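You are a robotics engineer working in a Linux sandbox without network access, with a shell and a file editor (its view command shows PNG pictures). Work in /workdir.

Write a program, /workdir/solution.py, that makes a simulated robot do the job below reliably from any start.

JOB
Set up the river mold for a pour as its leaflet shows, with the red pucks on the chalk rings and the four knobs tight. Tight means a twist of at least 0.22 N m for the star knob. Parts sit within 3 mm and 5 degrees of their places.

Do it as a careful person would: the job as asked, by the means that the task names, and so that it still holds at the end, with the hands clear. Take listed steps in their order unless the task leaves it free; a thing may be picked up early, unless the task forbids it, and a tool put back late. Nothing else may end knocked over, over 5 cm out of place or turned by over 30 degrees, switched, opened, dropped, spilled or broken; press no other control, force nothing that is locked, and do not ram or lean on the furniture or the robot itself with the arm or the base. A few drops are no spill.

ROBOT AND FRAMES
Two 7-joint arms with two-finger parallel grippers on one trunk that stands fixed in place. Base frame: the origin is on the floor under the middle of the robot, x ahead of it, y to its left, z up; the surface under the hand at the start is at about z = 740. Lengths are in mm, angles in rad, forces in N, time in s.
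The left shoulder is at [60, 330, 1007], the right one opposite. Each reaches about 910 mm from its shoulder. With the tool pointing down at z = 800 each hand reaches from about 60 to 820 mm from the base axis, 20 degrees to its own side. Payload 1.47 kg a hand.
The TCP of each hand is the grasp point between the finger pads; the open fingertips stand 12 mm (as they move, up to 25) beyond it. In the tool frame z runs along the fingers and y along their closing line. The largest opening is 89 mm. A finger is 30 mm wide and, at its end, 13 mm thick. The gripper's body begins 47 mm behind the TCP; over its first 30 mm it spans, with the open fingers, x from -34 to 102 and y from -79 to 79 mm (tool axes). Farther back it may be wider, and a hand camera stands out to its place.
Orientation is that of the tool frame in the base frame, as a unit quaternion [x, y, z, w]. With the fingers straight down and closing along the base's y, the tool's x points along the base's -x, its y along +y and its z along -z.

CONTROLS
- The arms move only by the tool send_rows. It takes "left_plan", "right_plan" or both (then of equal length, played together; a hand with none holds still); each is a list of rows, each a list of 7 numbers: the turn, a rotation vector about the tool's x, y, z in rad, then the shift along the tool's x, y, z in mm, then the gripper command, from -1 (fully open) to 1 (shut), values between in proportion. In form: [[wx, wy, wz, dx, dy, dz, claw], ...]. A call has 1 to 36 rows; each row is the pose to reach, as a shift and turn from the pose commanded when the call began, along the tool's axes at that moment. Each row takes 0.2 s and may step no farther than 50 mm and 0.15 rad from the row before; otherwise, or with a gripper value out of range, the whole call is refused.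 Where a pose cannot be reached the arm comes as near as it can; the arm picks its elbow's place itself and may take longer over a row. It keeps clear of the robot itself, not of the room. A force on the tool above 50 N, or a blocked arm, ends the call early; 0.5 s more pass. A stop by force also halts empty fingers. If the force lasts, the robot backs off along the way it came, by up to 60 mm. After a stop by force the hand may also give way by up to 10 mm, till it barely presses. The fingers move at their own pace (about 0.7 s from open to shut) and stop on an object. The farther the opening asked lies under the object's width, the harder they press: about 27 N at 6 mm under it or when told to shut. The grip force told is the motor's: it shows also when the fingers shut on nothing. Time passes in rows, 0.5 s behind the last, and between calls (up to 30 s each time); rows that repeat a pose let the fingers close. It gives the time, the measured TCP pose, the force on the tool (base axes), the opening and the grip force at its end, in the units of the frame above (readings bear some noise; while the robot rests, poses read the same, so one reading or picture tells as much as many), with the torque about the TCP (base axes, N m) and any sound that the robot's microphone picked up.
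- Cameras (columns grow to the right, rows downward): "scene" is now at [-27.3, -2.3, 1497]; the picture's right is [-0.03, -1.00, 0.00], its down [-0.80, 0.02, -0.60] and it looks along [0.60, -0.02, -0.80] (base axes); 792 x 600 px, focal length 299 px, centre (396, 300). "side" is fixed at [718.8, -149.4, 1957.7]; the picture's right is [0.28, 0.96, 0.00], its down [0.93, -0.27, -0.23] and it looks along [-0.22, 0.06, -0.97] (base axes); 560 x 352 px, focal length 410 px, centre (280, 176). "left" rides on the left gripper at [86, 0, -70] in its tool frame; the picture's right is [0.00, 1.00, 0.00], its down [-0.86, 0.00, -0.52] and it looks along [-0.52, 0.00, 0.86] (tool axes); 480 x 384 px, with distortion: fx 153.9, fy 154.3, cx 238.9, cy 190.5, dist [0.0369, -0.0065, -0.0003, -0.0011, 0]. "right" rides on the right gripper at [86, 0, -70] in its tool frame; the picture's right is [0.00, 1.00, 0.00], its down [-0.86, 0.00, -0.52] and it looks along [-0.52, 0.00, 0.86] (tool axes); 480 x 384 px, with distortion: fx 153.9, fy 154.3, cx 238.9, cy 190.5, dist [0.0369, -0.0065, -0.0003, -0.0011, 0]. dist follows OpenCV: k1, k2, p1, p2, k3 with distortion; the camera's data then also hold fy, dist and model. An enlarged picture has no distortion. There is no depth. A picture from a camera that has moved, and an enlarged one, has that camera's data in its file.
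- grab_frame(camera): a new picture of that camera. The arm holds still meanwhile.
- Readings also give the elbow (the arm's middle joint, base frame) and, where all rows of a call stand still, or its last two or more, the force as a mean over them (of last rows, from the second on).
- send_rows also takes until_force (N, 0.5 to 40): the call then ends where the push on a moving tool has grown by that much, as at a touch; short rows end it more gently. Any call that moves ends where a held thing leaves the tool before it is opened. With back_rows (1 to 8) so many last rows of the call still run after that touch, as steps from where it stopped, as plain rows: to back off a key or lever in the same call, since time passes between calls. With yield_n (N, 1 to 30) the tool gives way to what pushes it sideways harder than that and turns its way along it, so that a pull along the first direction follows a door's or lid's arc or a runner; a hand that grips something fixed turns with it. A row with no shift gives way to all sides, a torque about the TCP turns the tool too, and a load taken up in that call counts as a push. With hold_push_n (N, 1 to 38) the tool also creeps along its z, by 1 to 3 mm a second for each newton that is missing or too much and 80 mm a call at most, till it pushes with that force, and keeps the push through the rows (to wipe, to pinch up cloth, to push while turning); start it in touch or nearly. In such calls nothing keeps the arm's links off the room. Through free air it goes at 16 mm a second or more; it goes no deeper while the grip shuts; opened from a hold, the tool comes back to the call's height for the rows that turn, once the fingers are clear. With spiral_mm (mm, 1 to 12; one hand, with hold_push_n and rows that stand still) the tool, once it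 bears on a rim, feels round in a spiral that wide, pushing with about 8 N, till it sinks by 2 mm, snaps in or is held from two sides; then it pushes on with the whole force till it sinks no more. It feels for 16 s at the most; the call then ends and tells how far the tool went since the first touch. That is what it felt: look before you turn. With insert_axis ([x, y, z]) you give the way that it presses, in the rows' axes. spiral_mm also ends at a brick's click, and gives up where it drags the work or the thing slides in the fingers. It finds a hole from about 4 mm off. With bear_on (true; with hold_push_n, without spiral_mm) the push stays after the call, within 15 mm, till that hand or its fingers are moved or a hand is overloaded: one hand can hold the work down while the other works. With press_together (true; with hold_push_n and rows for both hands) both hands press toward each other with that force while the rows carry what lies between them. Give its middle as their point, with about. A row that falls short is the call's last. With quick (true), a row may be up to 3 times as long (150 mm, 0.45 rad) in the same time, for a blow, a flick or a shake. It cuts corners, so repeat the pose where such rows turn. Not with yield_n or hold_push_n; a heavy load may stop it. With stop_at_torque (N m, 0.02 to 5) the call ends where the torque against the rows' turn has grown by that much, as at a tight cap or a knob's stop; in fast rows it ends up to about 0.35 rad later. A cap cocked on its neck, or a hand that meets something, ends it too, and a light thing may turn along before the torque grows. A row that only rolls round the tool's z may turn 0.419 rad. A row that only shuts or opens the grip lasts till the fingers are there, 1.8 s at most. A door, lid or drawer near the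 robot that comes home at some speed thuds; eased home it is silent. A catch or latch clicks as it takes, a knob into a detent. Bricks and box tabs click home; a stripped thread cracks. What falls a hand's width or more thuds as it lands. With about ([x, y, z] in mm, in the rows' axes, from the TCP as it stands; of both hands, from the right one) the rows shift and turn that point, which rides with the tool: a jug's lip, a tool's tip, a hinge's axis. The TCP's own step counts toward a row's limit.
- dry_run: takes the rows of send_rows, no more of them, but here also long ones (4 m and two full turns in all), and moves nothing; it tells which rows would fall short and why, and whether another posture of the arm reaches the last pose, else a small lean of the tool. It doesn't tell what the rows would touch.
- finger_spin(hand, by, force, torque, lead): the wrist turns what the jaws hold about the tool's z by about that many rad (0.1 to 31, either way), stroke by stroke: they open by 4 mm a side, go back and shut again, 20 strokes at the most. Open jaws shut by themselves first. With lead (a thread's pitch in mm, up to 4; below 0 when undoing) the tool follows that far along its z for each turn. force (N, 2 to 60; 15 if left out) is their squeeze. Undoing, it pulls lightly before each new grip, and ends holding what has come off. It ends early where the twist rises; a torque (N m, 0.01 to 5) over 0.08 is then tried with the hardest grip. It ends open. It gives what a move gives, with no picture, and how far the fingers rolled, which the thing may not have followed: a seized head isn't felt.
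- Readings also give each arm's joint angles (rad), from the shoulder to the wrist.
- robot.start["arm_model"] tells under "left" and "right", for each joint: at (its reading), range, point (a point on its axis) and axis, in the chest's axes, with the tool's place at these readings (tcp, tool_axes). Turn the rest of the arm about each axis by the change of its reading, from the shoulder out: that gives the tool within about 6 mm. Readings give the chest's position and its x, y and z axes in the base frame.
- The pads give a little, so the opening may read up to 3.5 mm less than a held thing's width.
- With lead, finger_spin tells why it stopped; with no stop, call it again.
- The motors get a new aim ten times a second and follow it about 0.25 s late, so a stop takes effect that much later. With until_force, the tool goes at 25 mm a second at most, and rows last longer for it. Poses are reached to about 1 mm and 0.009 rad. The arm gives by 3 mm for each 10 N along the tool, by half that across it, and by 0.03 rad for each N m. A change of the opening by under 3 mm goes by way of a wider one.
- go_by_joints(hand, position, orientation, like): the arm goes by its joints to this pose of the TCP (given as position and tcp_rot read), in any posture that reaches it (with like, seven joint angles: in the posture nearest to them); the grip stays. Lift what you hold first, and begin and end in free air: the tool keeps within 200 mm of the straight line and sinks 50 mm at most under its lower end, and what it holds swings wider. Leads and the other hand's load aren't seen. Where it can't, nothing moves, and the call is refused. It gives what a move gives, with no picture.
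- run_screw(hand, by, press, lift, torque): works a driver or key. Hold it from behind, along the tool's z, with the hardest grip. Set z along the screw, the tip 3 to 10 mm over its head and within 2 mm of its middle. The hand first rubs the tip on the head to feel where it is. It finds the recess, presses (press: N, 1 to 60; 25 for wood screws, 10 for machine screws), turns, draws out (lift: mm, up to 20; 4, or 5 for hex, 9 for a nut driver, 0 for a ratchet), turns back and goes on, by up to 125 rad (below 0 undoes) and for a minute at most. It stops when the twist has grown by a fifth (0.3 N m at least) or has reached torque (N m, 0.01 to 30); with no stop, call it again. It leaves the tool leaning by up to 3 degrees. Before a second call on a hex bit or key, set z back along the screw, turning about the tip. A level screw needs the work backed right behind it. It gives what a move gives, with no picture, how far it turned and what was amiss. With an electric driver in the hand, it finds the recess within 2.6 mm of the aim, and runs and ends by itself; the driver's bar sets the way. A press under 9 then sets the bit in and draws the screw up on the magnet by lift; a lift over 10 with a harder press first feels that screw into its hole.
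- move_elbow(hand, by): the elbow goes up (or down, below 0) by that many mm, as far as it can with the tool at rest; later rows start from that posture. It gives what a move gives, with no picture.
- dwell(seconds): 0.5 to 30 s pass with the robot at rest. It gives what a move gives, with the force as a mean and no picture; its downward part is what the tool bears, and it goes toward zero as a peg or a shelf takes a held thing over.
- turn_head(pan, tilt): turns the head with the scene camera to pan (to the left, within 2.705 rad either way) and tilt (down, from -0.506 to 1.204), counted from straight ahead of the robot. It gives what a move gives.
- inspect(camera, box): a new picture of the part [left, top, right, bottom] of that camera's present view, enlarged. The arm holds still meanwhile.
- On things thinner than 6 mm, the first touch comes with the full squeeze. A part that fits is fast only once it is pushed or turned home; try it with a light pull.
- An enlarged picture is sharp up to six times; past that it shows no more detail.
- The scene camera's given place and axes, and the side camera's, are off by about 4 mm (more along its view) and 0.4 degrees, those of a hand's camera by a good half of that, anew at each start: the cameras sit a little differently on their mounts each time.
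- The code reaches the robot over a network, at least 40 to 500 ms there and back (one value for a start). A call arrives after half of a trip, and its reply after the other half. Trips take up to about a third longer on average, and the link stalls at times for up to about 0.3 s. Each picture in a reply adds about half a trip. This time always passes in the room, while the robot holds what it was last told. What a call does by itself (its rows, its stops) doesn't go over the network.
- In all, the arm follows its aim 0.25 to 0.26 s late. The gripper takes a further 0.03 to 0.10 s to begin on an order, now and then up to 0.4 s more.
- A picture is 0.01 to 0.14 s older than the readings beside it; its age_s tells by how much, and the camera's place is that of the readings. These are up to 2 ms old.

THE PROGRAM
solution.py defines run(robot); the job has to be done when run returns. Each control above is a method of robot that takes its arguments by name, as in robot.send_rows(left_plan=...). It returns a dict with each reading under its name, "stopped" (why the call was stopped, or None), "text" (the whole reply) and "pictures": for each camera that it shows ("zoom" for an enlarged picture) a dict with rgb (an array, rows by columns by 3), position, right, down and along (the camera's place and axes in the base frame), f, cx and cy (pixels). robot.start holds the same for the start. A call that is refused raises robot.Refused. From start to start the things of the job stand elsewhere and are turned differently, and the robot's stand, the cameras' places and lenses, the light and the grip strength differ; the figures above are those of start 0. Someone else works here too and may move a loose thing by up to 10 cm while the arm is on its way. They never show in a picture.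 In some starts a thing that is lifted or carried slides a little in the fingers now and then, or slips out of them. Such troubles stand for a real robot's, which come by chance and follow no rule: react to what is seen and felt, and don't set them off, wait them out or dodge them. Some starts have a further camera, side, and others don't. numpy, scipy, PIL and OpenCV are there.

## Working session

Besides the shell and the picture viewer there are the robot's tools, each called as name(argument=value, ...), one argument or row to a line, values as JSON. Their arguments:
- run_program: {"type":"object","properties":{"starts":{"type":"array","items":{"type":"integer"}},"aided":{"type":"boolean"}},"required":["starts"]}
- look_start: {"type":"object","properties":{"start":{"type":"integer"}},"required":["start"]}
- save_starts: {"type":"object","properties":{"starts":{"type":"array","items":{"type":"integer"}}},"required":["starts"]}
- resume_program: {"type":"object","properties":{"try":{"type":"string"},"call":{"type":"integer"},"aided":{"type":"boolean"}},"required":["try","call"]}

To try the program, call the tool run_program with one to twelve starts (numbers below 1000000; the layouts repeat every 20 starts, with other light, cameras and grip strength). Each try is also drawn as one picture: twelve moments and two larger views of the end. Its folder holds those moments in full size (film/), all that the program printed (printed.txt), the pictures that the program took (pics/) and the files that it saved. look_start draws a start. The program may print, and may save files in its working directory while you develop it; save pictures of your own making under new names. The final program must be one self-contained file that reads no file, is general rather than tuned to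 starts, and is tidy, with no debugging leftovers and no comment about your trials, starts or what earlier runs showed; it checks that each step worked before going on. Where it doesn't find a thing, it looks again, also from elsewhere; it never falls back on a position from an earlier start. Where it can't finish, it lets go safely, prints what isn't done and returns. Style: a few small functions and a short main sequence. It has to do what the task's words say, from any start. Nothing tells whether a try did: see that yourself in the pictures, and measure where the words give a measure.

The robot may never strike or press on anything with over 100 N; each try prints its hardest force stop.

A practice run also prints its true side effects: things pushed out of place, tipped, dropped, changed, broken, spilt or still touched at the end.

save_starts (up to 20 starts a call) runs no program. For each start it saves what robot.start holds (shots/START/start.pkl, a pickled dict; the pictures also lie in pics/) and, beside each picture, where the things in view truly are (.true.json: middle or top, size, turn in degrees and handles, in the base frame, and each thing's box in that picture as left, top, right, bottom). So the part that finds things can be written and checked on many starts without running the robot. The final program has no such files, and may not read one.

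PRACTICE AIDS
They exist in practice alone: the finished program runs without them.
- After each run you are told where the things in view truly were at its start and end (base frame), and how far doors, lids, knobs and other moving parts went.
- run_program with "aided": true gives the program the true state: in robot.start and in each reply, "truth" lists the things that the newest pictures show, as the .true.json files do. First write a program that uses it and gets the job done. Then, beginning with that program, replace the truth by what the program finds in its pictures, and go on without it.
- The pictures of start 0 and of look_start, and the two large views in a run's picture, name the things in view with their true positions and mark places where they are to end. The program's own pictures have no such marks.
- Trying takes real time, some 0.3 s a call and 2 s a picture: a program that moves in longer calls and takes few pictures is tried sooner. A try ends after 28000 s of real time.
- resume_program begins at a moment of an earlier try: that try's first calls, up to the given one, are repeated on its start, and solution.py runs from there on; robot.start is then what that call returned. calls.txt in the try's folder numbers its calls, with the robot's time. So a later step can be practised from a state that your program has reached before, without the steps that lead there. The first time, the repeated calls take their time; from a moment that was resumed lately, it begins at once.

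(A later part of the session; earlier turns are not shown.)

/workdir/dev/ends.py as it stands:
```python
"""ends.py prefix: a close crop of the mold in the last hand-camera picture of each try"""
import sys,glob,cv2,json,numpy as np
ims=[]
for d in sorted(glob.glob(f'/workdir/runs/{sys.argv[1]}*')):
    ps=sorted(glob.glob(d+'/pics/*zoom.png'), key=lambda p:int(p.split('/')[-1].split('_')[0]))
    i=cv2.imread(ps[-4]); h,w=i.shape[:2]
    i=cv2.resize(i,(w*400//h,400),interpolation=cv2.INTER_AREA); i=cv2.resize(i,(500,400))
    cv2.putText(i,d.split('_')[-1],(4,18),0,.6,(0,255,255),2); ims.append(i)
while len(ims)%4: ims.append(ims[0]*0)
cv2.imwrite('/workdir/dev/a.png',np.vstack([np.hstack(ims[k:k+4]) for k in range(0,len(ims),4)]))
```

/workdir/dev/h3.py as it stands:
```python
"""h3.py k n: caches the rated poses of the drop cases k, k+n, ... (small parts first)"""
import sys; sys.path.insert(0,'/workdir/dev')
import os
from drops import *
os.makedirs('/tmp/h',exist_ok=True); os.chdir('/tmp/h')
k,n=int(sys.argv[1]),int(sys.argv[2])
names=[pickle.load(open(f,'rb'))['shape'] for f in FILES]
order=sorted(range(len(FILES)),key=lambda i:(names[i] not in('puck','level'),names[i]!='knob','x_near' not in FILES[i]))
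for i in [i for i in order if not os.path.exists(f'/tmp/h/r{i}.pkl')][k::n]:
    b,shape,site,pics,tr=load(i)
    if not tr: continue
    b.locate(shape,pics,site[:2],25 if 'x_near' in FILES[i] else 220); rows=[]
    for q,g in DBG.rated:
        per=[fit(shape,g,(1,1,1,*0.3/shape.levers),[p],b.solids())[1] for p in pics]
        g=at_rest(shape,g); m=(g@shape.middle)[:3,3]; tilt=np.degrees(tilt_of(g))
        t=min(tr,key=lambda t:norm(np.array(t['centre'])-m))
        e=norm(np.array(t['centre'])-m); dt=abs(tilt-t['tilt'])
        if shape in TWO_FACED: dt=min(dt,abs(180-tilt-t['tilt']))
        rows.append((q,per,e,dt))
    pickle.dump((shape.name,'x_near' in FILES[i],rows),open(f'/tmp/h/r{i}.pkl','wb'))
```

run_program(
  starts=[132,133,134,135,136,137,138,139,140,141,142,143],
)

```text
start 132: the program ran to its end; ended at 1895 s after 872 calls; force stops 0; side effects: none; picture: runs/037_start132/film.png
truly, at the start (base frame, mm): long mold wall middle [424.0, 73.0, 762.0], turned -89.0 degrees; short mold wall middle [624.0, 273.0, 762.0], turned -158.0 degrees; walnut slab middle [568.0, -294.0, 751.0], turned 5.0 degrees; clamp bar middle [641.0, -496.0, 748.0], turned -77.0 degrees; long mold wall middle [605.0, 187.0, 762.0], turned 0.0 degrees; short mold wall middle [547.0, 124.0, 762.0], turned 118.0 degrees; walnut slab middle [676.0, -409.0, 751.0], turned 178.0 degrees; clamp bar middle [583.0, -575.0, 748.0], turned 82.0 degrees; hold-down puck middle [758.0, 79.0, 751.0], turned 67.0 degrees; hold-down puck middle [688.0, 129.0, 751.0], turned -29.0 degrees; hold-down puck middle [497.0, 289.0, 751.0], turned 145.0 degrees; hold-down puck middle [755.0, 367.0, 751.0], turned -25.0 degrees; bubble level middle [508.0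, 357.0, 747.0], turned 25.0 degrees; star knob middle [789.0, 298.0, 750.0], turned -140.0 degrees; star knob middle [699.0, 36.0, 750.0], turned -61.0 degrees; star knob middle [425.0, -186.0, 750.0], turned -166.0 degrees
truly, at the end (base frame, mm): long mold wall middle [499.0, -80.0, 775.0], turned -90.0 degrees; short mold wall middle [565.0, 57.0, 775.0], turned 90.0 degrees; walnut slab middle [529.0, -80.0, 770.0], turned -90.0 degrees; clamp bar middle [564.0, -5.0, 811.0], turned -90.0 degrees; long mold wall middle [631.0, -80.0, 775.0], turned 90.0 degrees; short mold wall middle [565.0, -216.0, 775.0], turned 90.0 degrees; walnut slab middle [601.0, -80.0, 770.0], turned 90.0 degrees; clamp bar middle [565.0, -154.0, 811.0], turned 90.0 degrees; hold-down puck middle [609.0, -155.0, 792.0], turned 46.0 degrees; hold-down puck middle [520.0, -154.0, 792.0], turned -47.0 degrees; hold-down puck middle [520.0, -5.0, 792.0], turned 116.0 degrees; hold-down puck middle [608.0, -4.0, 792.0], turned -44.0 degrees; bubble level middle [472.0, -80.0, 761.0], turned -25.0 degrees; star knob middle [655.0, -5.0, 829.0], turned 135.0 degrees; star knob middle [475.0, -155.0, 829.0], turned -87.0 degrees; star knob middle [475.0, -5.0, 829.0], turned -12.0 degrees
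Trying again with a slab: stopped in row 4 (right hand): the held thing left the tool; the commanded pose is now the measured one.
Trying again with a clamp bar: stopped in row 1 (right hand): the held thing left the tool; the commanded pose is now the measured one.
Trying again with a knob: stopped (left hand): the held thing left the tool; the commanded pose is now the measured one.

start 133: the program ran to its end; ended at 2130 s after 1024 calls; force stops 0; side effects: none; picture: runs/037_start133/film.png
truly, at the start (base frame, mm): long mold wall middle [533.0, 95.0, 762.0], turned 4.0 degrees; short mold wall middle [425.0, 193.0, 762.0], turned -86.0 degrees; walnut slab middle [539.0, -347.0, 751.0], turned -5.0 degrees; clamp bar middle [528.0, -510.0, 748.0], turned -91.0 degrees; long mold wall middle [495.0, 154.0, 762.0], turned -2.0 degrees; short mold wall middle [669.0, 36.0, 762.0], turned 85.0 degrees; walnut slab middle [530.0, -439.0, 751.0], turned -180.0 degrees; clamp bar middle [593.0, -620.0, 748.0], turned 118.0 degrees; hold-down puck middle [366.0, 371.0, 751.0], turned -25.0 degrees; hold-down puck middle [652.0, 258.0, 751.0], turned -86.0 degrees; hold-down puck middle [360.0, 254.0, 751.0], turned -160.0 degrees; hold-down puck middle [425.0, 302.0, 751.0], turned 42.0 degrees; bubble level middle [528.0, 322.0, 747.0], turned 138.0 degrees; star knob middle [334.0, 23.0, 750.0], turned -143.0 degrees; star knob middle [633.0, -51.0, 750.0], turned 122.0 degrees; star knob middle [336.0, -72.0, 750.0], turned 155.0 degrees
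truly, at the end (base frame, mm): long mold wall middle [531.0, -130.0, 775.0], turned 90.0 degrees; short mold wall middle [465.0, 6.0, 775.0], turned -90.0 degrees; walnut slab middle [500.0, -130.0, 770.0], turned 91.0 degrees; clamp bar middle [466.0, -205.0, 811.0], turned -90.0 degrees; long mold wall middle [399.0, -130.0, 775.0], turned -90.0 degrees; short mold wall middle [465.0, -266.0, 775.0], turned -90.0 degrees; walnut slab middle [428.0, -129.0, 770.0], turned -90.0 degrees; clamp bar middle [466.0, -55.0, 811.0], turned 90.0 degrees; hold-down puck middle [508.0, -56.0, 792.0], turned -78.0 degrees; hold-down puck middle [419.0, -205.0, 792.0], turned -135.0 degrees; hold-down puck middle [509.0, -206.0, 792.0], turned 157.0 degrees; hold-down puck middle [419.0, -55.0, 792.0], turned 3.0 degrees; bubble level middle [371.0, -130.0, 761.0], turned 81.0 degrees; star knob middle [375.0, -55.0, 829.0], turned -150.0 degrees; star knob middle [555.0, -205.0, 829.0], turned 58.0 degrees; star knob middle [375.0, -205.0, 829.0], turned 59.0 degrees
Trying again with a long wall: stopped in row 3 (left hand): the held thing left the tool; the commanded pose is now the measured one.
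Trying again with a short wall: a short wall is not where it was.
Trying again with a short wall: stopped in row 2 (right hand): the held thing left the tool; the commanded pose is now the measured one.
Trying again with a puck: stopped (right hand): the held thing left the tool; the commanded pose is now the measured one.
Trying again with a clamp bar: stopped in row 4 (right hand): the held thing left the tool; the commanded pose is now the measured one.
Trying again with a clamp bar: stopped in row 4 (right hand): the held thing left the tool; the commanded pose is now the measured one.
Trying again with a knob: stopped (right hand): the held thing left the tool; the commanded pose is now the measured one.

start 134: the program ran to its end; ended at 1877 s after 807 calls; force stops 0; side effects: none; picture: runs/037_start134/film.png
truly, at the start (base frame, mm): long mold wall middle [590.0, 79.0, 762.0], turned 7.0 degrees; short mold wall middle [393.0, 278.0, 762.0], turned 170.0 degrees; walnut slab middle [597.0, -327.0, 751.0], turned -3.0 degrees; clamp bar middle [495.0, -520.0, 748.0], turned -90.0 degrees; long mold wall middle [555.0, 137.0, 762.0], turned 0.0 degrees; short mold wall middle [735.0, 194.0, 762.0], turned -75.0 degrees; walnut slab middle [598.0, -432.0, 751.0], turned 2.0 degrees; clamp bar middle [593.0, -650.0, 748.0], turned -25.0 degrees; hold-down puck middle [381.0, 10.0, 751.0], turned 102.0 degrees; hold-down puck middle [651.0, 253.0, 751.0], turned 168.0 degrees; hold-down puck middle [512.0, 183.0, 751.0], turned 24.0 degrees; hold-down puck middle [449.0, 177.0, 751.0], turned -116.0 degrees; bubble level middle [577.0, 297.0, 747.0], turned -113.0 degrees; star knob middle [377.0, -54.0, 750.0], turned -131.0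 degrees; star knob middle [656.0, -256.0, 750.0], turned -161.0 degrees; star knob middle [664.0, -53.0, 750.0], turned -11.0 degrees
truly, at the end (base frame, mm): long mold wall middle [581.0, -130.0, 775.0], turned 90.0 degrees; short mold wall middle [515.0, 7.0, 775.0], turned 90.0 degrees; walnut slab middle [478.0, -129.0, 770.0], turned -90.0 degrees; clamp bar middle [515.0, -204.0, 811.0], turned -90.0 degrees; long mold wall middle [449.0, -130.0, 775.0], turned -90.0 degrees; short mold wall middle [516.0, -266.0, 775.0], turned -90.0 degrees; walnut slab middle [552.0, -131.0, 770.0], turned 90.0 degrees; clamp bar middle [514.0, -54.0, 811.0], turned 90.0 degrees; hold-down puck middle [558.0, -205.0, 792.0], turned 102.0 degrees; hold-down puck middle [558.0, -56.0, 792.0], turned 118.0 degrees; hold-down puck middle [469.0, -55.0, 792.0], turned 5.0 degrees; hold-down puck middle [469.0, -205.0, 792.0], turned -146.0 degrees; bubble level middle [422.0, -129.0, 761.0], turned -163.0 degrees; star knob middle [425.0, -205.0, 829.0], turned 66.0 degrees; star knob middle [605.0, -55.0, 829.0], turned -154.0 degrees; star knob middle [425.0, -55.0, 829.0], turned -9.0 degrees

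start 135: the program ran to its end; ended at 1739 s after 898 calls; force stops 0; side effects: none; picture: runs/037_start135/film.png
truly, at the start (base frame, mm): long mold wall middle [679.0, 173.0, 762.0], turned 14.0 degrees; short mold wall middle [432.0, -208.0, 762.0], turned 13.0 degrees; walnut slab middle [581.0, -426.0, 751.0], turned -175.0 degrees; clamp bar middle [659.0, -602.0, 748.0], turned 99.0 degrees; long mold wall middle [590.0, 97.0, 762.0], turned 4.0 degrees; short mold wall middle [583.0, 291.0, 762.0], turned 95.0 degrees; walnut slab middle [600.0, -504.0, 751.0], turned -180.0 degrees; clamp bar middle [522.0, -689.0, 748.0], turned -104.0 degrees; hold-down puck middle [622.0, 10.0, 751.0], turned -145.0 degrees; hold-down puck middle [437.0, 287.0, 751.0], turned 68.0 degrees; hold-down puck middle [484.0, 312.0, 751.0], turned -83.0 degrees; hold-down puck middle [861.0, 33.0, 751.0], turned -112.0 degrees; bubble level middle [438.0, 183.0, 747.0], turned 24.0 degrees; star knob middle [735.0, -45.0, 750.0], turned -6.0 degrees; star knob middle [717.0, -192.0, 750.0], turned 24.0 degrees; star knob middle [733.0, -123.0, 750.0], turned 5.0 degrees
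truly, at the end (base frame, mm): long mold wall middle [631.0, -180.0, 775.0], turned 90.0 degrees; short mold wall middle [565.0, -316.0, 775.0], turned -90.0 degrees; walnut slab middle [602.0, -179.0, 770.0], turned 90.0 degrees; clamp bar middle [564.0, -104.0, 811.0], turned 90.0 degrees; long mold wall middle [499.0, -180.0, 775.0], turned -90.0 degrees; short mold wall middle [565.0, -43.0, 775.0], turned 90.0 degrees; walnut slab middle [528.0, -179.0, 770.0], turned -90.0 degrees; clamp bar middle [565.0, -254.0, 811.0], turned -90.0 degrees; hold-down puck middle [522.0, -254.0, 792.0], turned 124.0 degrees; hold-down puck middle [609.0, -105.0, 792.0], turned 78.0 degrees; hold-down puck middle [521.0, -104.0, 792.0], turned -122.0 degrees; hold-down puck middle [610.0, -255.0, 792.0], turned 158.0 degrees; bubble level middle [473.0, -180.0, 761.0], turned -6.0 degrees; star knob middle [655.0, -105.0, 829.0], turned -82.0 degrees; star knob middle [655.0, -255.0, 829.0], turned -7.0 degrees; star knob middle [475.0, -105.0, 829.0], turned -11.0 degrees

start 136: the program ran to its end; ended at 1645 s after 734 calls; force stops 0; side effects: none; picture: runs/037_start136/film.png
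truly, at the start (base frame, mm): long mold wall middle [514.0, 194.0, 762.0], turned -6.0 degrees; short mold wall middle [385.0, 432.0, 762.0], turned 47.0 degrees; walnut slab middle [587.0, -271.0, 751.0], turned 173.0 degrees; clamp bar middle [589.0, -542.0, 748.0], turned 96.0 degrees; long mold wall middle [528.0, 244.0, 762.0], turned 3.0 degrees; short mold wall middle [626.0, 414.0, 762.0], turned -33.0 degrees; walnut slab middle [523.0, -394.0, 751.0], turned 178.0 degrees; clamp bar middle [461.0, -477.0, 748.0], turned -84.0 degrees; hold-down puck middle [589.0, 309.0, 751.0], turned -112.0 degrees; hold-down puck middle [523.0, 374.0, 751.0], turned -2.0 degrees; hold-down puck middle [328.0, 325.0, 751.0], turned -14.0 degrees; hold-down puck middle [476.0, 330.0, 751.0], turned 178.0 degrees; bubble level middle [671.0, 103.0, 747.0], turned 96.0 degrees; star knob middle [612.0, 99.0, 750.0], turned 88.0 degrees; star knob middle [649.0, 28.0, 750.0], turned -9.0 degrees; star knob middle [645.0, -47.0, 750.0], turned -68.0 degrees
truly, at the end (base frame, mm): long mold wall middle [399.0, -30.0, 775.0], turned -90.0 degrees; short mold wall middle [465.0, 107.0, 775.0], turned 90.0 degrees; walnut slab middle [501.0, -31.0, 770.0], turned 90.0 degrees; clamp bar middle [465.0, 45.0, 811.0], turned 90.0 degrees; long mold wall middle [531.0, -30.0, 775.0], turned 90.0 degrees; short mold wall middle [465.0, -166.0, 775.0], turned -90.0 degrees; walnut slab middle [428.0, -29.0, 770.0], turned -90.0 degrees; clamp bar middle [465.0, -104.0, 811.0], turned -90.0 degrees; hold-down puck middle [509.0, 46.0, 792.0], turned -141.0 degrees; hold-down puck middle [509.0, -106.0, 792.0], turned -51.0 degrees; hold-down puck middle [421.0, -104.0, 792.0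], turned -64.0 degrees; hold-down puck middle [420.0, 46.0, 792.0], turned 138.0 degrees; bubble level middle [372.0, -30.0, 761.0], turned 106.0 degrees; star knob middle [555.0, -105.0, 829.0], turned 60.0 degrees; star knob middle [375.0, -105.0, 829.0], turned -78.0 degrees; star knob middle [555.0, 45.0, 829.0], turned -78.0 degrees

start 137: the program ran to its end; ended at 1984 s after 931 calls; force stops 0; side effects: none; picture: runs/037_start137/film.png
truly, at the start (base frame, mm): long mold wall middle [532.0, 91.0, 762.0], turned -2.0 degrees; short mold wall middle [509.0, 203.0, 762.0], turned -107.0 degrees; walnut slab middle [490.0, -390.0, 751.0], turned -179.0 degrees; clamp bar middle [527.0, -522.0, 748.0], turned -89.0 degrees; long mold wall middle [555.0, 137.0, 762.0], turned 0.0 degrees; short mold wall middle [545.0, 301.0, 762.0], turned 151.0 degrees; walnut slab middle [587.0, -457.0, 751.0], turned 179.0 degrees; clamp bar middle [475.0, -640.0, 748.0], turned 123.0 degrees; hold-down puck middle [428.0, 279.0, 751.0], turned -170.0 degrees; hold-down puck middle [461.0, 340.0, 751.0], turned 125.0 degrees; hold-down puck middle [630.0, 226.0, 751.0], turned 99.0 degrees; hold-down puck middle [393.0, 218.0, 751.0], turned -41.0 degrees; bubble level middle [396.0, 351.0, 747.0], turned 128.0 degrees; star knob middle [652.0, -54.0, 750.0], turned 130.0 degrees; star knob middle [697.0, -297.0, 750.0], turned 135.0 degrees; star knob middle [702.0, -148.0, 750.0], turned 85.0 degrees
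truly, at the end (base frame, mm): long mold wall middle [581.0, -130.0, 775.0], turned 90.0 degrees; short mold wall middle [515.0, -266.0, 775.0], turned -90.0 degrees; walnut slab middle [551.0, -131.0, 770.0], turned 90.0 degrees; clamp bar middle [515.0, -205.0, 811.0], turned -90.0 degrees; long mold wall middle [449.0, -130.0, 775.0], turned -90.0 degrees; short mold wall middle [515.0, 6.0, 775.0], turned 90.0 degrees; walnut slab middle [479.0, -131.0, 770.0], turned -90.0 degrees; clamp bar middle [515.0, -55.0, 811.0], turned -90.0 degrees; hold-down puck middle [560.0, -55.0, 792.0], turned 159.0 degrees; hold-down puck middle [470.0, -56.0, 792.0], turned 64.0 degrees; hold-down puck middle [560.0, -205.0, 792.0], turned 56.0 degrees; hold-down puck middle [470.0, -205.0, 792.0], turned -81.0 degrees; bubble level middle [422.0, -130.0, 761.0], turned 88.0 degrees; star knob middle [605.0, -205.0, 829.0], turned 58.0 degrees; star knob middle [605.0, -55.0, 829.0], turned 136.0 degrees; star knob middle [425.0, -205.0, 829.0], turned 64.0 degrees
Trying again with a puck: a puck is not where it was.

start 138: the program ran to its end; ended at 1900 s after 734 calls; force stops 0; side effects: none; picture: runs/037_start138/film.png
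truly, at the start (base frame, mm): long mold wall middle [538.0, 165.0, 762.0], turned -8.0 degrees; short mold wall middle [412.0, 292.0, 762.0], turned -76.0 degrees; walnut slab middle [508.0, -273.0, 751.0], turned -5.0 degrees; clamp bar middle [457.0, -428.0, 748.0], turned -93.0 degrees; long mold wall middle [483.0, 225.0, 762.0], turned -1.0 degrees; short mold wall middle [359.0, 484.0, 762.0], turned -176.0 degrees; walnut slab middle [615.0, -357.0, 751.0], turned 0.0 degrees; clamp bar middle [486.0, -506.0, 748.0], turned -81.0 degrees; hold-down puck middle [527.0, 367.0, 751.0], turned -129.0 degrees; hold-down puck middle [323.0, 381.0, 751.0], turned -70.0 degrees; hold-down puck middle [431.0, 381.0, 751.0], turned 122.0 degrees; hold-down puck middle [377.0, 350.0, 751.0], turned 25.0 degrees; bubble level middle [604.0, 417.0, 747.0], turned -4.0 degrees; star knob middle [704.0, 306.0, 750.0], turned 153.0 degrees; star knob middle [594.0, 325.0, 750.0], turned -12.0 degrees; star knob middle [653.0, -156.0, 750.0], turned -146.0 degrees
truly, at the end (base frame, mm): long mold wall middle [531.0, -30.0, 775.0], turned 90.0 degrees; short mold wall middle [465.0, 106.0, 775.0], turned -90.0 degrees; walnut slab middle [502.0, -29.0, 770.0], turned 90.0 degrees; clamp bar middle [466.0, -104.0, 811.0], turned -90.0 degrees; long mold wall middle [399.0, -30.0, 775.0], turned -90.0 degrees; short mold wall middle [466.0, -166.0, 775.0], turned 90.0 degrees; walnut slab middle [428.0, -31.0, 770.0], turned -90.0 degrees; clamp bar middle [466.0, 46.0, 811.0], turned -90.0 degrees; hold-down puck middle [508.0, -104.0, 792.0], turned -179.0 degrees; hold-down puck middle [420.0, 45.0, 792.0], turned -119.0 degrees; hold-down puck middle [510.0,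 46.0, 792.0], turned 81.0 degrees; hold-down puck middle [420.0, -105.0, 792.0], turned -26.0 degrees; bubble level middle [372.0, -30.0, 761.0], turned -64.0 degrees; star knob middle [555.0, -105.0, 829.0], turned 66.0 degrees; star knob middle [375.0, 45.0, 829.0], turned -77.0 degrees; star knob middle [375.0, -105.0, 829.0], turned -152.0 degrees
Trying again with a slab: stopped in row 5 (right hand): the held thing left the tool; the commanded pose is now the measured one.
Trying again with a slab: a slab is not where it was.

start 139: the program ran to its end; ended at 1712 s after 739 calls; force stops 0; side effects: none; picture: runs/037_start139/film.png
truly, at the start (base frame, mm): long mold wall middle [479.0, 160.0, 762.0], turned 1.0 degrees; short mold wall middle [585.0, 452.0, 762.0], turned -92.0 degrees; walnut slab middle [463.0, -276.0, 751.0], turned 0.0 degrees; clamp bar middle [438.0, -433.0, 748.0], turned -84.0 degrees; long mold wall middle [505.0, 237.0, 762.0], turned 0.0 degrees; short mold wall middle [624.0, 365.0, 762.0], turned 91.0 degrees; walnut slab middle [455.0, -356.0, 751.0], turned 176.0 degrees; clamp bar middle [556.0, -502.0, 748.0], turned -88.0 degrees; hold-down puck middle [495.0, 327.0, 751.0], turned 53.0 degrees; hold-down puck middle [380.0, 312.0, 751.0], turned -44.0 degrees; hold-down puck middle [322.0, 105.0, 751.0], turned 23.0 degrees; hold-down puck middle [483.0, 199.0, 751.0], turned -167.0 degrees; bubble level middle [514.0, 397.0, 747.0], turned -148.0 degrees; star knob middle [700.0, 135.0, 750.0], turned 1.0 degrees; star knob middle [605.0, -61.0, 750.0], turned 104.0 degrees; star knob middle [669.0, -130.0, 750.0], turned -90.0 degrees
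truly, at the end (base frame, mm): long mold wall middle [531.0, -30.0, 775.0], turned 90.0 degrees; short mold wall middle [465.0, -166.0, 775.0], turned -90.0 degrees; walnut slab middle [502.0, -30.0, 770.0], turned 90.0 degrees; clamp bar middle [466.0, -104.0, 811.0], turned -90.0 degrees; long mold wall middle [399.0, -29.0, 775.0], turned -90.0 degrees; short mold wall middle [465.0, 106.0, 775.0], turned 90.0 degrees; walnut slab middle [428.0, -29.0, 770.0], turned -90.0 degrees; clamp bar middle [464.0, 46.0, 811.0], turned -90.0 degrees; hold-down puck middle [420.0, -105.0, 792.0], turned 3.0 degrees; hold-down puck middle [510.0, 45.0, 792.0], turned -74.0 degrees; hold-down puck middle [510.0, -105.0, 792.0], turned 23.0 degrees; hold-down puck middle [421.0, 45.0, 792.0], turned 174.0 degrees; bubble level middle [372.0, -30.0, 761.0], turned 153.0 degrees; star knob middle [555.0, -105.0, 829.0], turned 142.0 degrees; star knob middle [375.0, -105.0, 829.0], turned 64.0 degrees; star knob middle [375.0, 45.0, 829.0], turned -84.0 degrees
Trying again with a knob: stopped in row 3 (right hand): the held thing left the tool; the commanded pose is now the measured one.

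start 140: the program ran to its end; ended at 1672 s after 818 calls; force stops 0; side effects: none; picture: runs/037_start140/film.png
truly, at the start (base frame, mm): long mold wall middle [552.0, 166.0, 762.0], turned 8.0 degrees; short mold wall middle [526.0, 296.0, 762.0], turned -90.0 degrees; walnut slab middle [499.0, -283.0, 751.0], turned -3.0 degrees; clamp bar middle [550.0, -477.0, 748.0], turned 95.0 degrees; long mold wall middle [621.0, 240.0, 762.0], turned 0.0 degrees; short mold wall middle [473.0, 448.0, 762.0], turned -171.0 degrees; walnut slab middle [579.0, -381.0, 751.0], turned 177.0 degrees; clamp bar middle [522.0, -568.0, 748.0], turned 89.0 degrees; hold-down puck middle [394.0, 267.0, 751.0], turned -28.0 degrees; hold-down puck middle [593.0, 348.0, 751.0], turned 151.0 degrees; hold-down puck middle [723.0, 369.0, 751.0], turned -177.0 degrees; hold-down puck middle [368.0, 171.0, 751.0], turned -3.0 degrees; bubble level middle [522.0, 363.0, 747.0], turned -9.0 degrees; star knob middle [695.0, -13.0, 750.0], turned 96.0 degrees; star knob middle [738.0, 75.0, 750.0], turned -113.0 degrees; star knob middle [756.0, -225.0, 750.0], turned -170.0 degrees
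truly, at the end (base frame, mm): long mold wall middle [581.0, -80.0, 775.0], turned 90.0 degrees; short mold wall middle [514.0, 56.0, 775.0], turned -90.0 degrees; walnut slab middle [552.0, -81.0, 770.0], turned 90.0 degrees; clamp bar middle [516.0, -154.0, 811.0], turned 90.0 degrees; long mold wall middle [449.0, -80.0, 775.0], turned -90.0 degrees; short mold wall middle [515.0, -216.0, 775.0], turned 90.0 degrees; walnut slab middle [478.0, -79.0, 770.0], turned -90.0 degrees; clamp bar middle [515.0, -5.0, 811.0], turned 90.0 degrees; hold-down puck middle [470.0, -155.0, 792.0], turned -67.0 degrees; hold-down puck middle [559.0, -155.0, 792.0], turned 132.0 degrees; hold-down puck middle [560.0, -5.0, 792.0], turned 138.0 degrees; hold-down puck middle [470.0, -5.0, 792.0], turned -24.0 degrees; bubble level middle [422.0, -79.0, 761.0], turned -61.0 degrees; star knob middle [605.0, -155.0, 829.0], turned 66.0 degrees; star knob middle [605.0, -5.0, 829.0], turned -83.0 degrees; star knob middle [425.0, -5.0, 829.0], turned -150.0 degrees

start 141: the program ran to its end; ended at 1558 s after 692 calls; force stops 0; side effects: none; picture: runs/037_start141/film.png
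truly, at the start (base frame, mm): long mold wall middle [540.0, 229.0, 762.0], turned 7.0 degrees; short mold wall middle [483.0, 425.0, 762.0], turned -3.0 degrees; walnut slab middle [524.0, -208.0, 751.0], turned -2.0 degrees; clamp bar middle [494.0, -381.0, 748.0], turned 85.0 degrees; long mold wall middle [561.0, 314.0, 762.0], turned 10.0 degrees; short mold wall middle [736.0, 442.0, 762.0], turned -156.0 degrees; walnut slab middle [539.0, -292.0, 751.0], turned -180.0 degrees; clamp bar middle [622.0, -506.0, 748.0], turned -48.0 degrees; hold-down puck middle [396.0, 450.0, 751.0], turned -164.0 degrees; hold-down puck middle [555.0, 506.0, 751.0], turned 45.0 degrees; hold-down puck middle [604.0, 400.0, 751.0], turned 73.0 degrees; hold-down puck middle [410.0, 519.0, 751.0], turned 51.0 degrees; bubble level middle [592.0, 452.0, 747.0], turned -160.0 degrees; star knob middle [706.0, 169.0, 750.0], turned 2.0 degrees; star knob middle [702.0, 82.0, 750.0], turned 45.0 degrees; star knob middle [699.0, -91.0, 750.0], turned -153.0 degrees
truly, at the end (base frame, mm): long mold wall middle [581.0, 20.0, 775.0], turned 90.0 degrees; short mold wall middle [515.0, -116.0, 775.0], turned -90.0 degrees; walnut slab middle [551.0, 21.0, 770.0], turned 90.0 degrees; clamp bar middle [516.0, -54.0, 811.0], turned 90.0 degrees; long mold wall middle [449.0, 20.0, 775.0], turned -90.0 degrees; short mold wall middle [515.0, 157.0, 775.0], turned 90.0 degrees; walnut slab middle [478.0, 22.0, 770.0], turned -90.0 degrees; clamp bar middle [514.0, 95.0, 811.0], turned 90.0 degrees; hold-down puck middle [470.0, 97.0, 792.0], turned 146.0 degrees; hold-down puck middle [560.0, 96.0, 792.0], turned 5.0 degrees; hold-down puck middle [559.0, -54.0, 792.0], turned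 23.0 degrees; hold-down puck middle [471.0, -55.0, 792.0], turned -20.0 degrees; bubble level middle [422.0, 20.0, 761.0], turned 140.0 degrees; star knob middle [425.0, -55.0, 829.0], turned -79.0 degrees; star knob middle [605.0, 95.0, 829.0], turned -12.0 degrees; star knob middle [425.0, 95.0, 829.0], turned -153.0 degrees

start 142: the program ran to its end; ended at 4623 s after 1293 calls; force stops 0; side effects: pm knob3 on the floor; picture: runs/037_start142/film.png
truly, at the start (base frame, mm): long mold wall middle [714.0, 167.0, 762.0], turned 87.0 degrees; short mold wall middle [623.0, 471.0, 762.0], turned -149.0 degrees; walnut slab middle [490.0, -233.0, 751.0], turned -173.0 degrees; clamp bar middle [424.0, -422.0, 748.0], turned -82.0 degrees; long mold wall middle [517.0, 230.0, 762.0], turned 0.0 degrees; short mold wall middle [530.0, 383.0, 762.0], turned -94.0 degrees; walnut slab middle [598.0, -326.0, 751.0], turned 0.0 degrees; clamp bar middle [424.0, -553.0, 748.0], turned 72.0 degrees; hold-down puck middle [489.0, 152.0, 751.0], turned 147.0 degrees; hold-down puck middle [515.0, 466.0, 751.0], turned 20.0 degrees; hold-down puck middle [378.0, 427.0, 751.0], turned -87.0 degrees; hold-down puck middle [459.0, 427.0, 751.0], turned 102.0 degrees; bubble level middle [586.0, 178.0, 747.0], turned -95.0 degrees; star knob middle [636.0, 91.0, 750.0], turned -14.0 degrees; star knob middle [332.0, -10.0, 750.0], turned 173.0 degrees; star knob middle [639.0, -133.0, 750.0], turned 103.0 degrees
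truly, at the end (base frame, mm): long mold wall middle [531.0, -30.0, 775.0], turned 90.0 degrees; short mold wall middle [465.0, -166.0, 775.0], turned 90.0 degrees; walnut slab middle [500.0, -31.0, 770.0], turned 90.0 degrees; clamp bar middle [466.0, 46.0, 811.0], turned -90.0 degrees; long mold wall middle [399.0, -30.0, 775.0], turned -90.0 degrees; short mold wall middle [465.0, 106.0, 775.0], turned -90.0 degrees; walnut slab middle [428.0, -30.0, 770.0], turned -90.0 degrees; clamp bar middle [466.0, -105.0, 811.0], turned 90.0 degrees; hold-down puck middle [509.0, -105.0, 792.0], turned -122.0 degrees; hold-down puck middle [421.0, 44.0, 792.0], turned -60.0 degrees; hold-down puck middle [509.0, 44.0, 792.0], turned -126.0 degrees; hold-down puck middle [421.0, -106.0, 792.0], turned -12.0 degrees; bubble level middle [586.0, 178.0, 747.0], turned -95.0 degrees; star knob middle [375.0, -105.0, 829.0], turned -80.0 degrees; star knob middle [555.0, 45.0, 829.0], turned 136.0 degrees; star knob middle [555.0, -105.0, 829.0], turned 65.0 degrees
Trying again with a long wall: a long wall is not where it was.
Trying again with a puck: stopped (left hand): the held thing left the tool; the commanded pose is now the measured one.
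Trying again with a knob: stopped (left hand): the held thing left the tool; the commanded pose is now the measured one.
Trying again with a knob: a knob is not to be found.
Trying again with a knob: a knob is not to be found.
Trying again with a knob: a knob is not to be found.
Not done: knob, 1 of 4 not in place.
Not done: level, 1 of 1 not in place.

start 143: the program ran to its end; ended at 1704 s after 753 calls; force stops 0; side effects: none; picture: runs/037_start143/film.png
truly, at the start (base frame, mm): long mold wall middle [505.0, 135.0, 762.0], turned 0.0 degrees; short mold wall middle [498.0, 401.0, 762.0], turned 10.0 degrees; walnut slab middle [709.0, -335.0, 751.0], turned 2.0 degrees; clamp bar middle [512.0, -489.0, 748.0], turned -97.0 degrees; long mold wall middle [592.0, 206.0, 762.0], turned 2.0 degrees; short mold wall middle [670.0, 332.0, 762.0], turned -131.0 degrees; walnut slab middle [502.0, -417.0, 751.0], turned 179.0 degrees; clamp bar middle [476.0, -581.0, 748.0], turned -75.0 degrees; hold-down puck middle [440.0, 304.0, 751.0], turned -106.0 degrees; hold-down puck middle [375.0, 398.0, 751.0], turned 81.0 degrees; hold-down puck middle [594.0, 92.0, 751.0], turned -91.0 degrees; hold-down puck middle [401.0, 173.0, 751.0], turned -170.0 degrees; bubble level middle [567.0, 272.0, 747.0], turned -170.0 degrees; star knob middle [642.0, 37.0, 750.0], turned -88.0 degrees; star knob middle [685.0, -26.0, 750.0], turned 85.0 degrees; star knob middle [610.0, -167.0, 750.0], turned -5.0 degrees
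truly, at the end (base frame, mm): long mold wall middle [531.0, -80.0, 775.0], turned 90.0 degrees; short mold wall middle [465.0, -216.0, 775.0], turned -90.0 degrees; walnut slab middle [501.0, -80.0, 770.0], turned 90.0 degrees; clamp bar middle [464.0, -154.0, 811.0], turned -90.0 degrees; long mold wall middle [399.0, -80.0, 775.0], turned -90.0 degrees; short mold wall middle [465.0, 57.0, 775.0], turned -90.0 degrees; walnut slab middle [428.0, -78.0, 770.0], turned -90.0 degrees; clamp bar middle [465.0, -5.0, 811.0], turned -90.0 degrees; hold-down puck middle [510.0, -6.0, 792.0], turned -125.0 degrees; hold-down puck middle [508.0, -155.0, 792.0], turned 21.0 degrees; hold-down puck middle [420.0, -5.0, 792.0], turned -100.0 degrees; hold-down puck middle [420.0, -154.0, 792.0], turned 159.0 degrees; bubble level middle [372.0, -80.0, 761.0], turned 139.0 degrees; star knob middle [375.0, -155.0, 829.0], turned -151.0 degrees; star knob middle [555.0, -155.0, 829.0], turned 64.0 degrees; star knob middle [555.0, -5.0, 829.0], turned -9.0 degrees
```

```bash
cd /workdir && md5sum solution.py dev/final_C.py && (pgrep -af h3.py || echo none) && ls runs | tail -14 && python3 dev/ends.py 037
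```

```text
10218432174165e6b46aa709013e0d7e  solution.py
10218432174165e6b46aa709013e0d7e  dev/final_C.py
none
037_start132
037_start133
037_start134
037_start135
037_start136
037_start137
037_start138
037_start139
037_start140
037_start141
037_start142
037_start143
x_cases
x_near
```

View /workdir/dev/a.png

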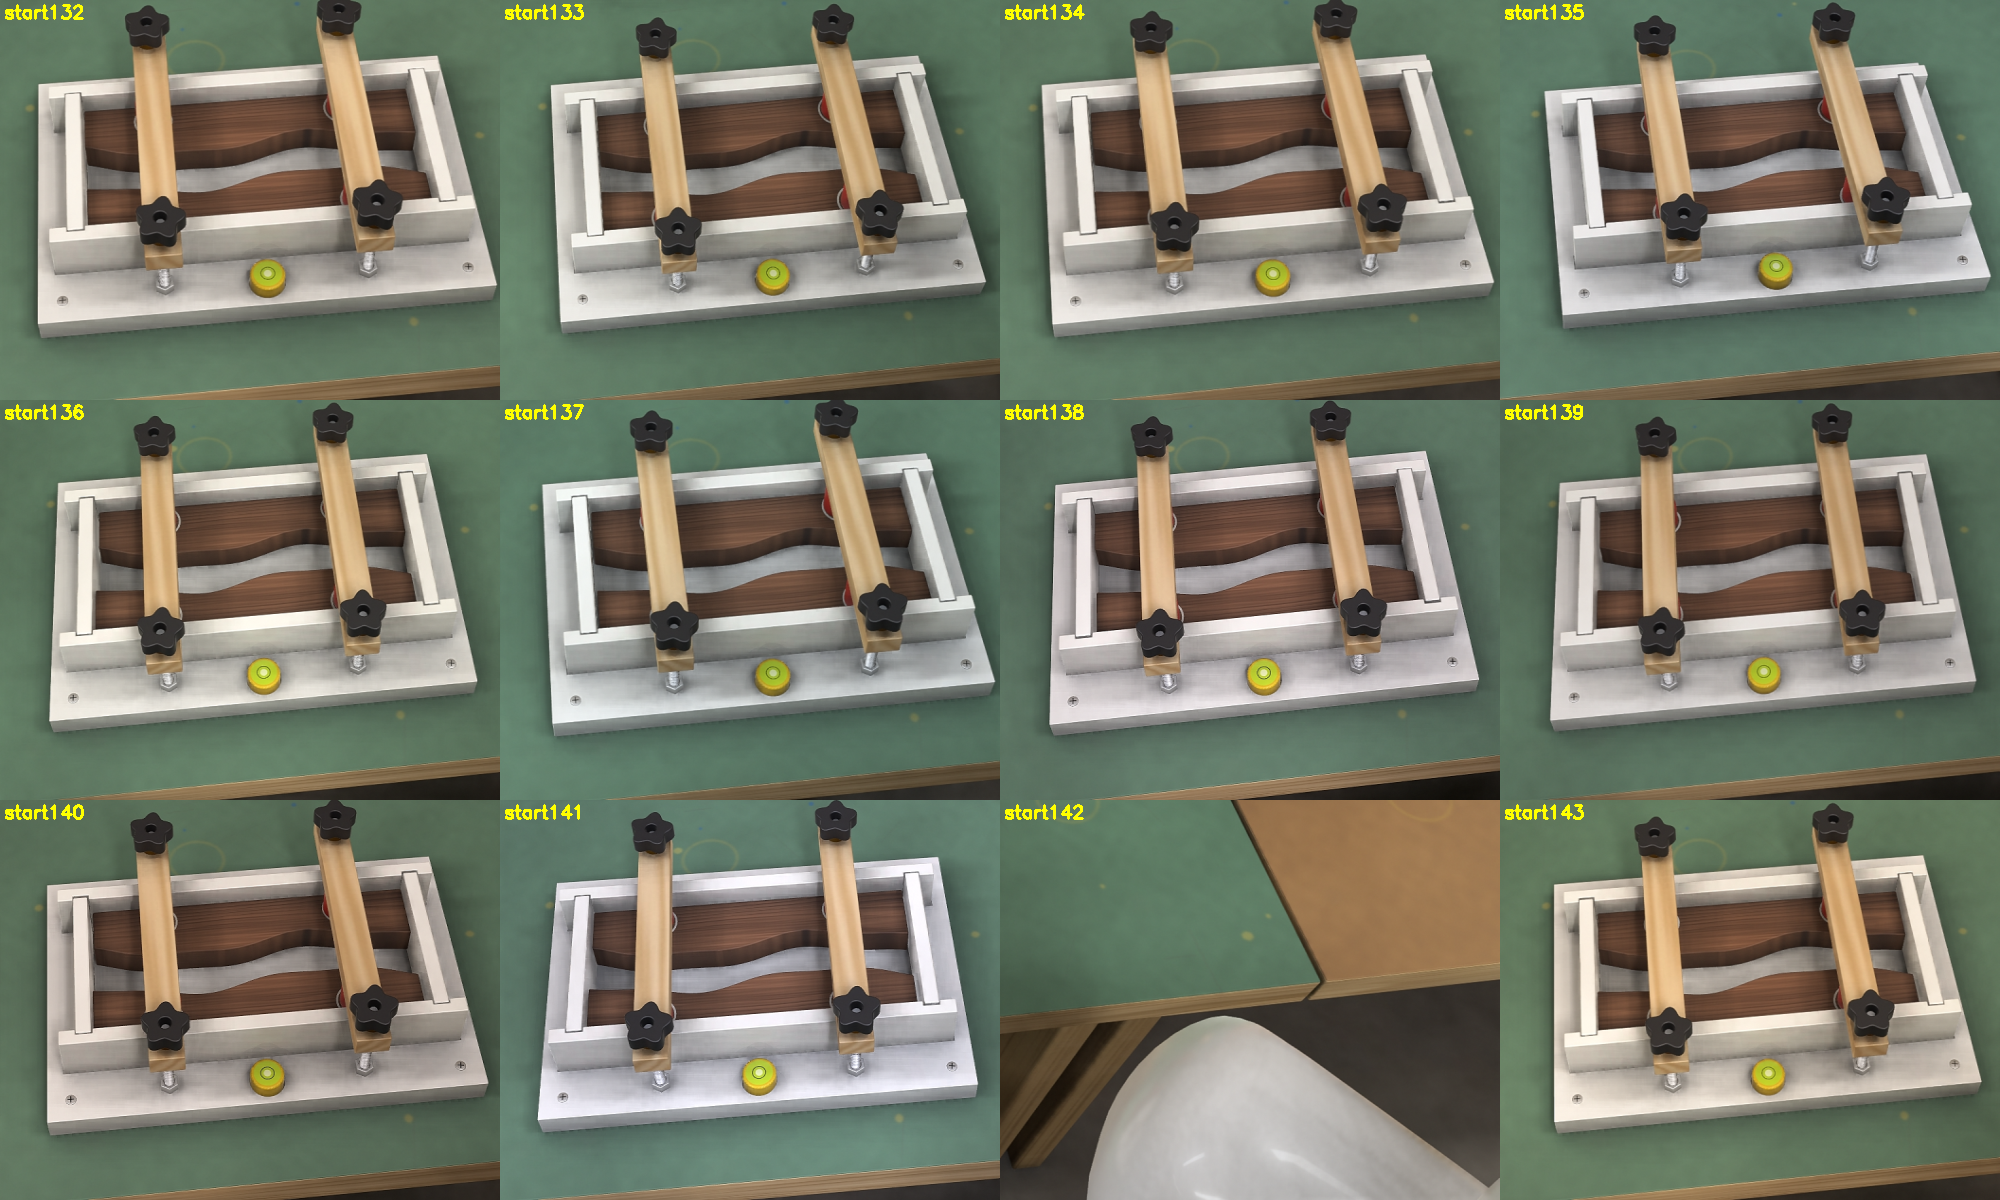

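View /workdir/runs/037_start142/film.png

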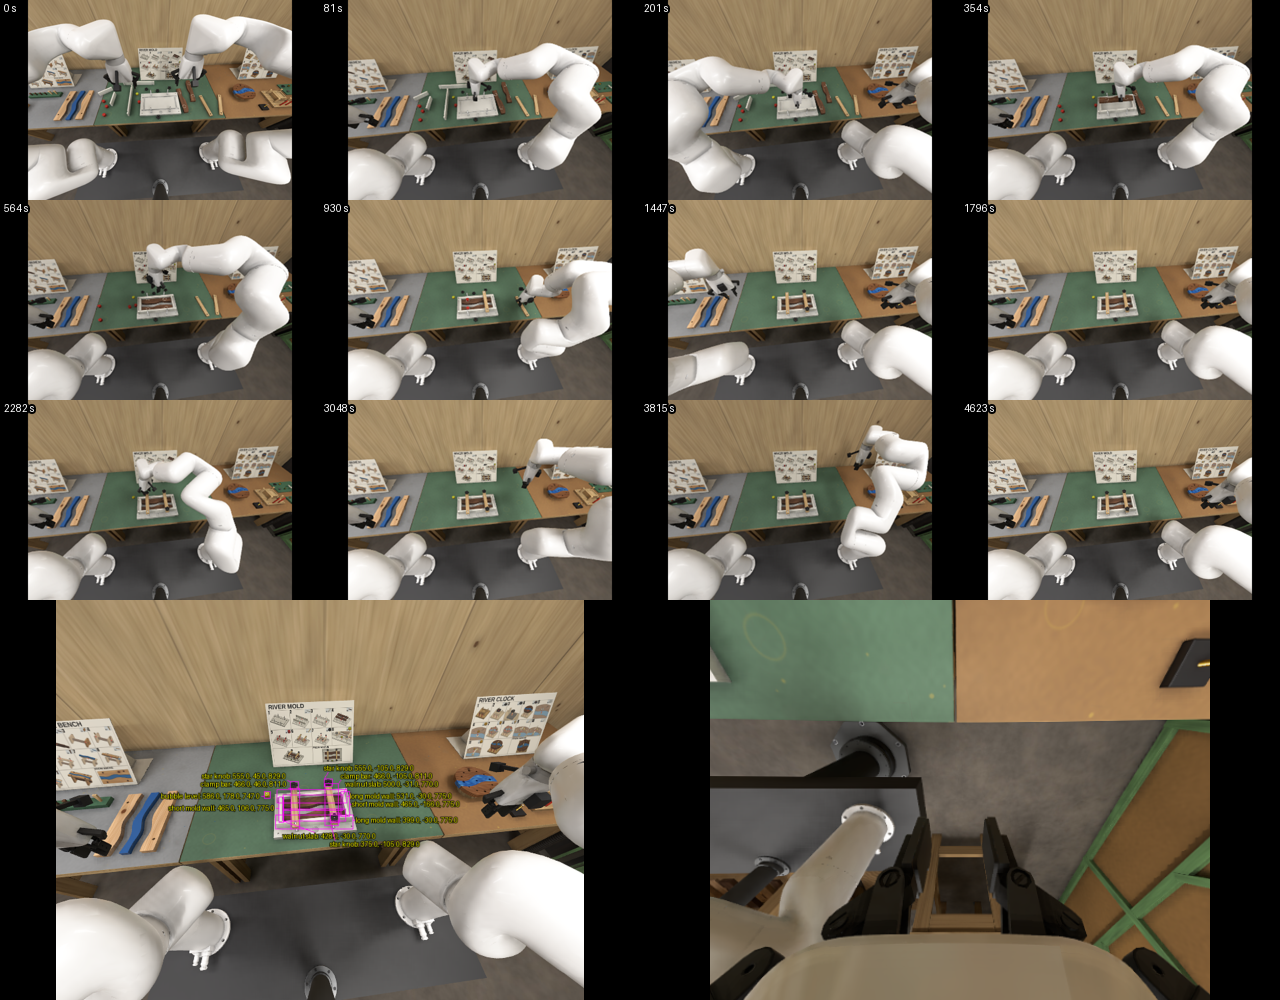

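```bash
cd /workdir && cat runs/037_start142/printed.txt | tail -60; ls runs/037_start142 | head; wc -l runs/037_start142/calls.txt; cat dev/ends.py
```

```text
Trying again with a long wall: a long wall is not where it was.
Trying again with a puck: stopped (left hand): the held thing left the tool; the commanded pose is now the measured one.
Trying again with a knob: stopped (left hand): the held thing left the tool; the commanded pose is now the measured one.
Trying again with a knob: a knob is not to be found.
Trying again with a knob: a knob is not to be found.
Trying again with a knob: a knob is not to be found.
Not done: knob, 1 of 4 not in place.
Not done: level, 1 of 1 not in place.
calls.txt
film
film.png
pics
printed.txt
solution.py
1293 runs/037_start142/calls.txt
"""ends.py prefix: a close crop of the mold in the last hand-camera picture of each try"""
import sys,glob,cv2,json,numpy as np
ims=[]
for d in sorted(glob.glob(f'/workdir/runs/{sys.argv[1]}*')):
    ps=sorted(glob.glob(d+'/pics/*zoom.png'), key=lambda p:int(p.split('/')[-1].split('_')[0]))
    i=cv2.imread(ps[-4]); h,w=i.shape[:2]
    i=cv2.resize(i,(w*400//h,400),interpolation=cv2.INTER_AREA); i=cv2.resize(i,(500,400))
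    cv2.putText(i,d.split('_')[-1],(4,18),0,.6,(0,255,255),2); ims.append(i)
while len(ims)%4: ims.append(ims[0]*0)
cv2.imwrite('/workdir/dev/a.png',np.vstack([np.hstack(ims[k:k+4]) for k in range(0,len(ims),4)]))
```

```bash
cd /workdir && grep -n -i "left the tool\|thud\|sound" runs/037_start142/calls.txt | cut -c1-260 | head; head -5 runs/037_start142/calls.txt | cut -c1-300; wc -l solution.py; grep -n "^def \|^class " solution.py | wc -l
```

```text
1 1.2 s turn_head
2 1.3 s grab_frame
3 4.4 s go_by_joints
4 7.4 s go_by_joints
5 7.5 s inspect
1767 solution.py
117
```

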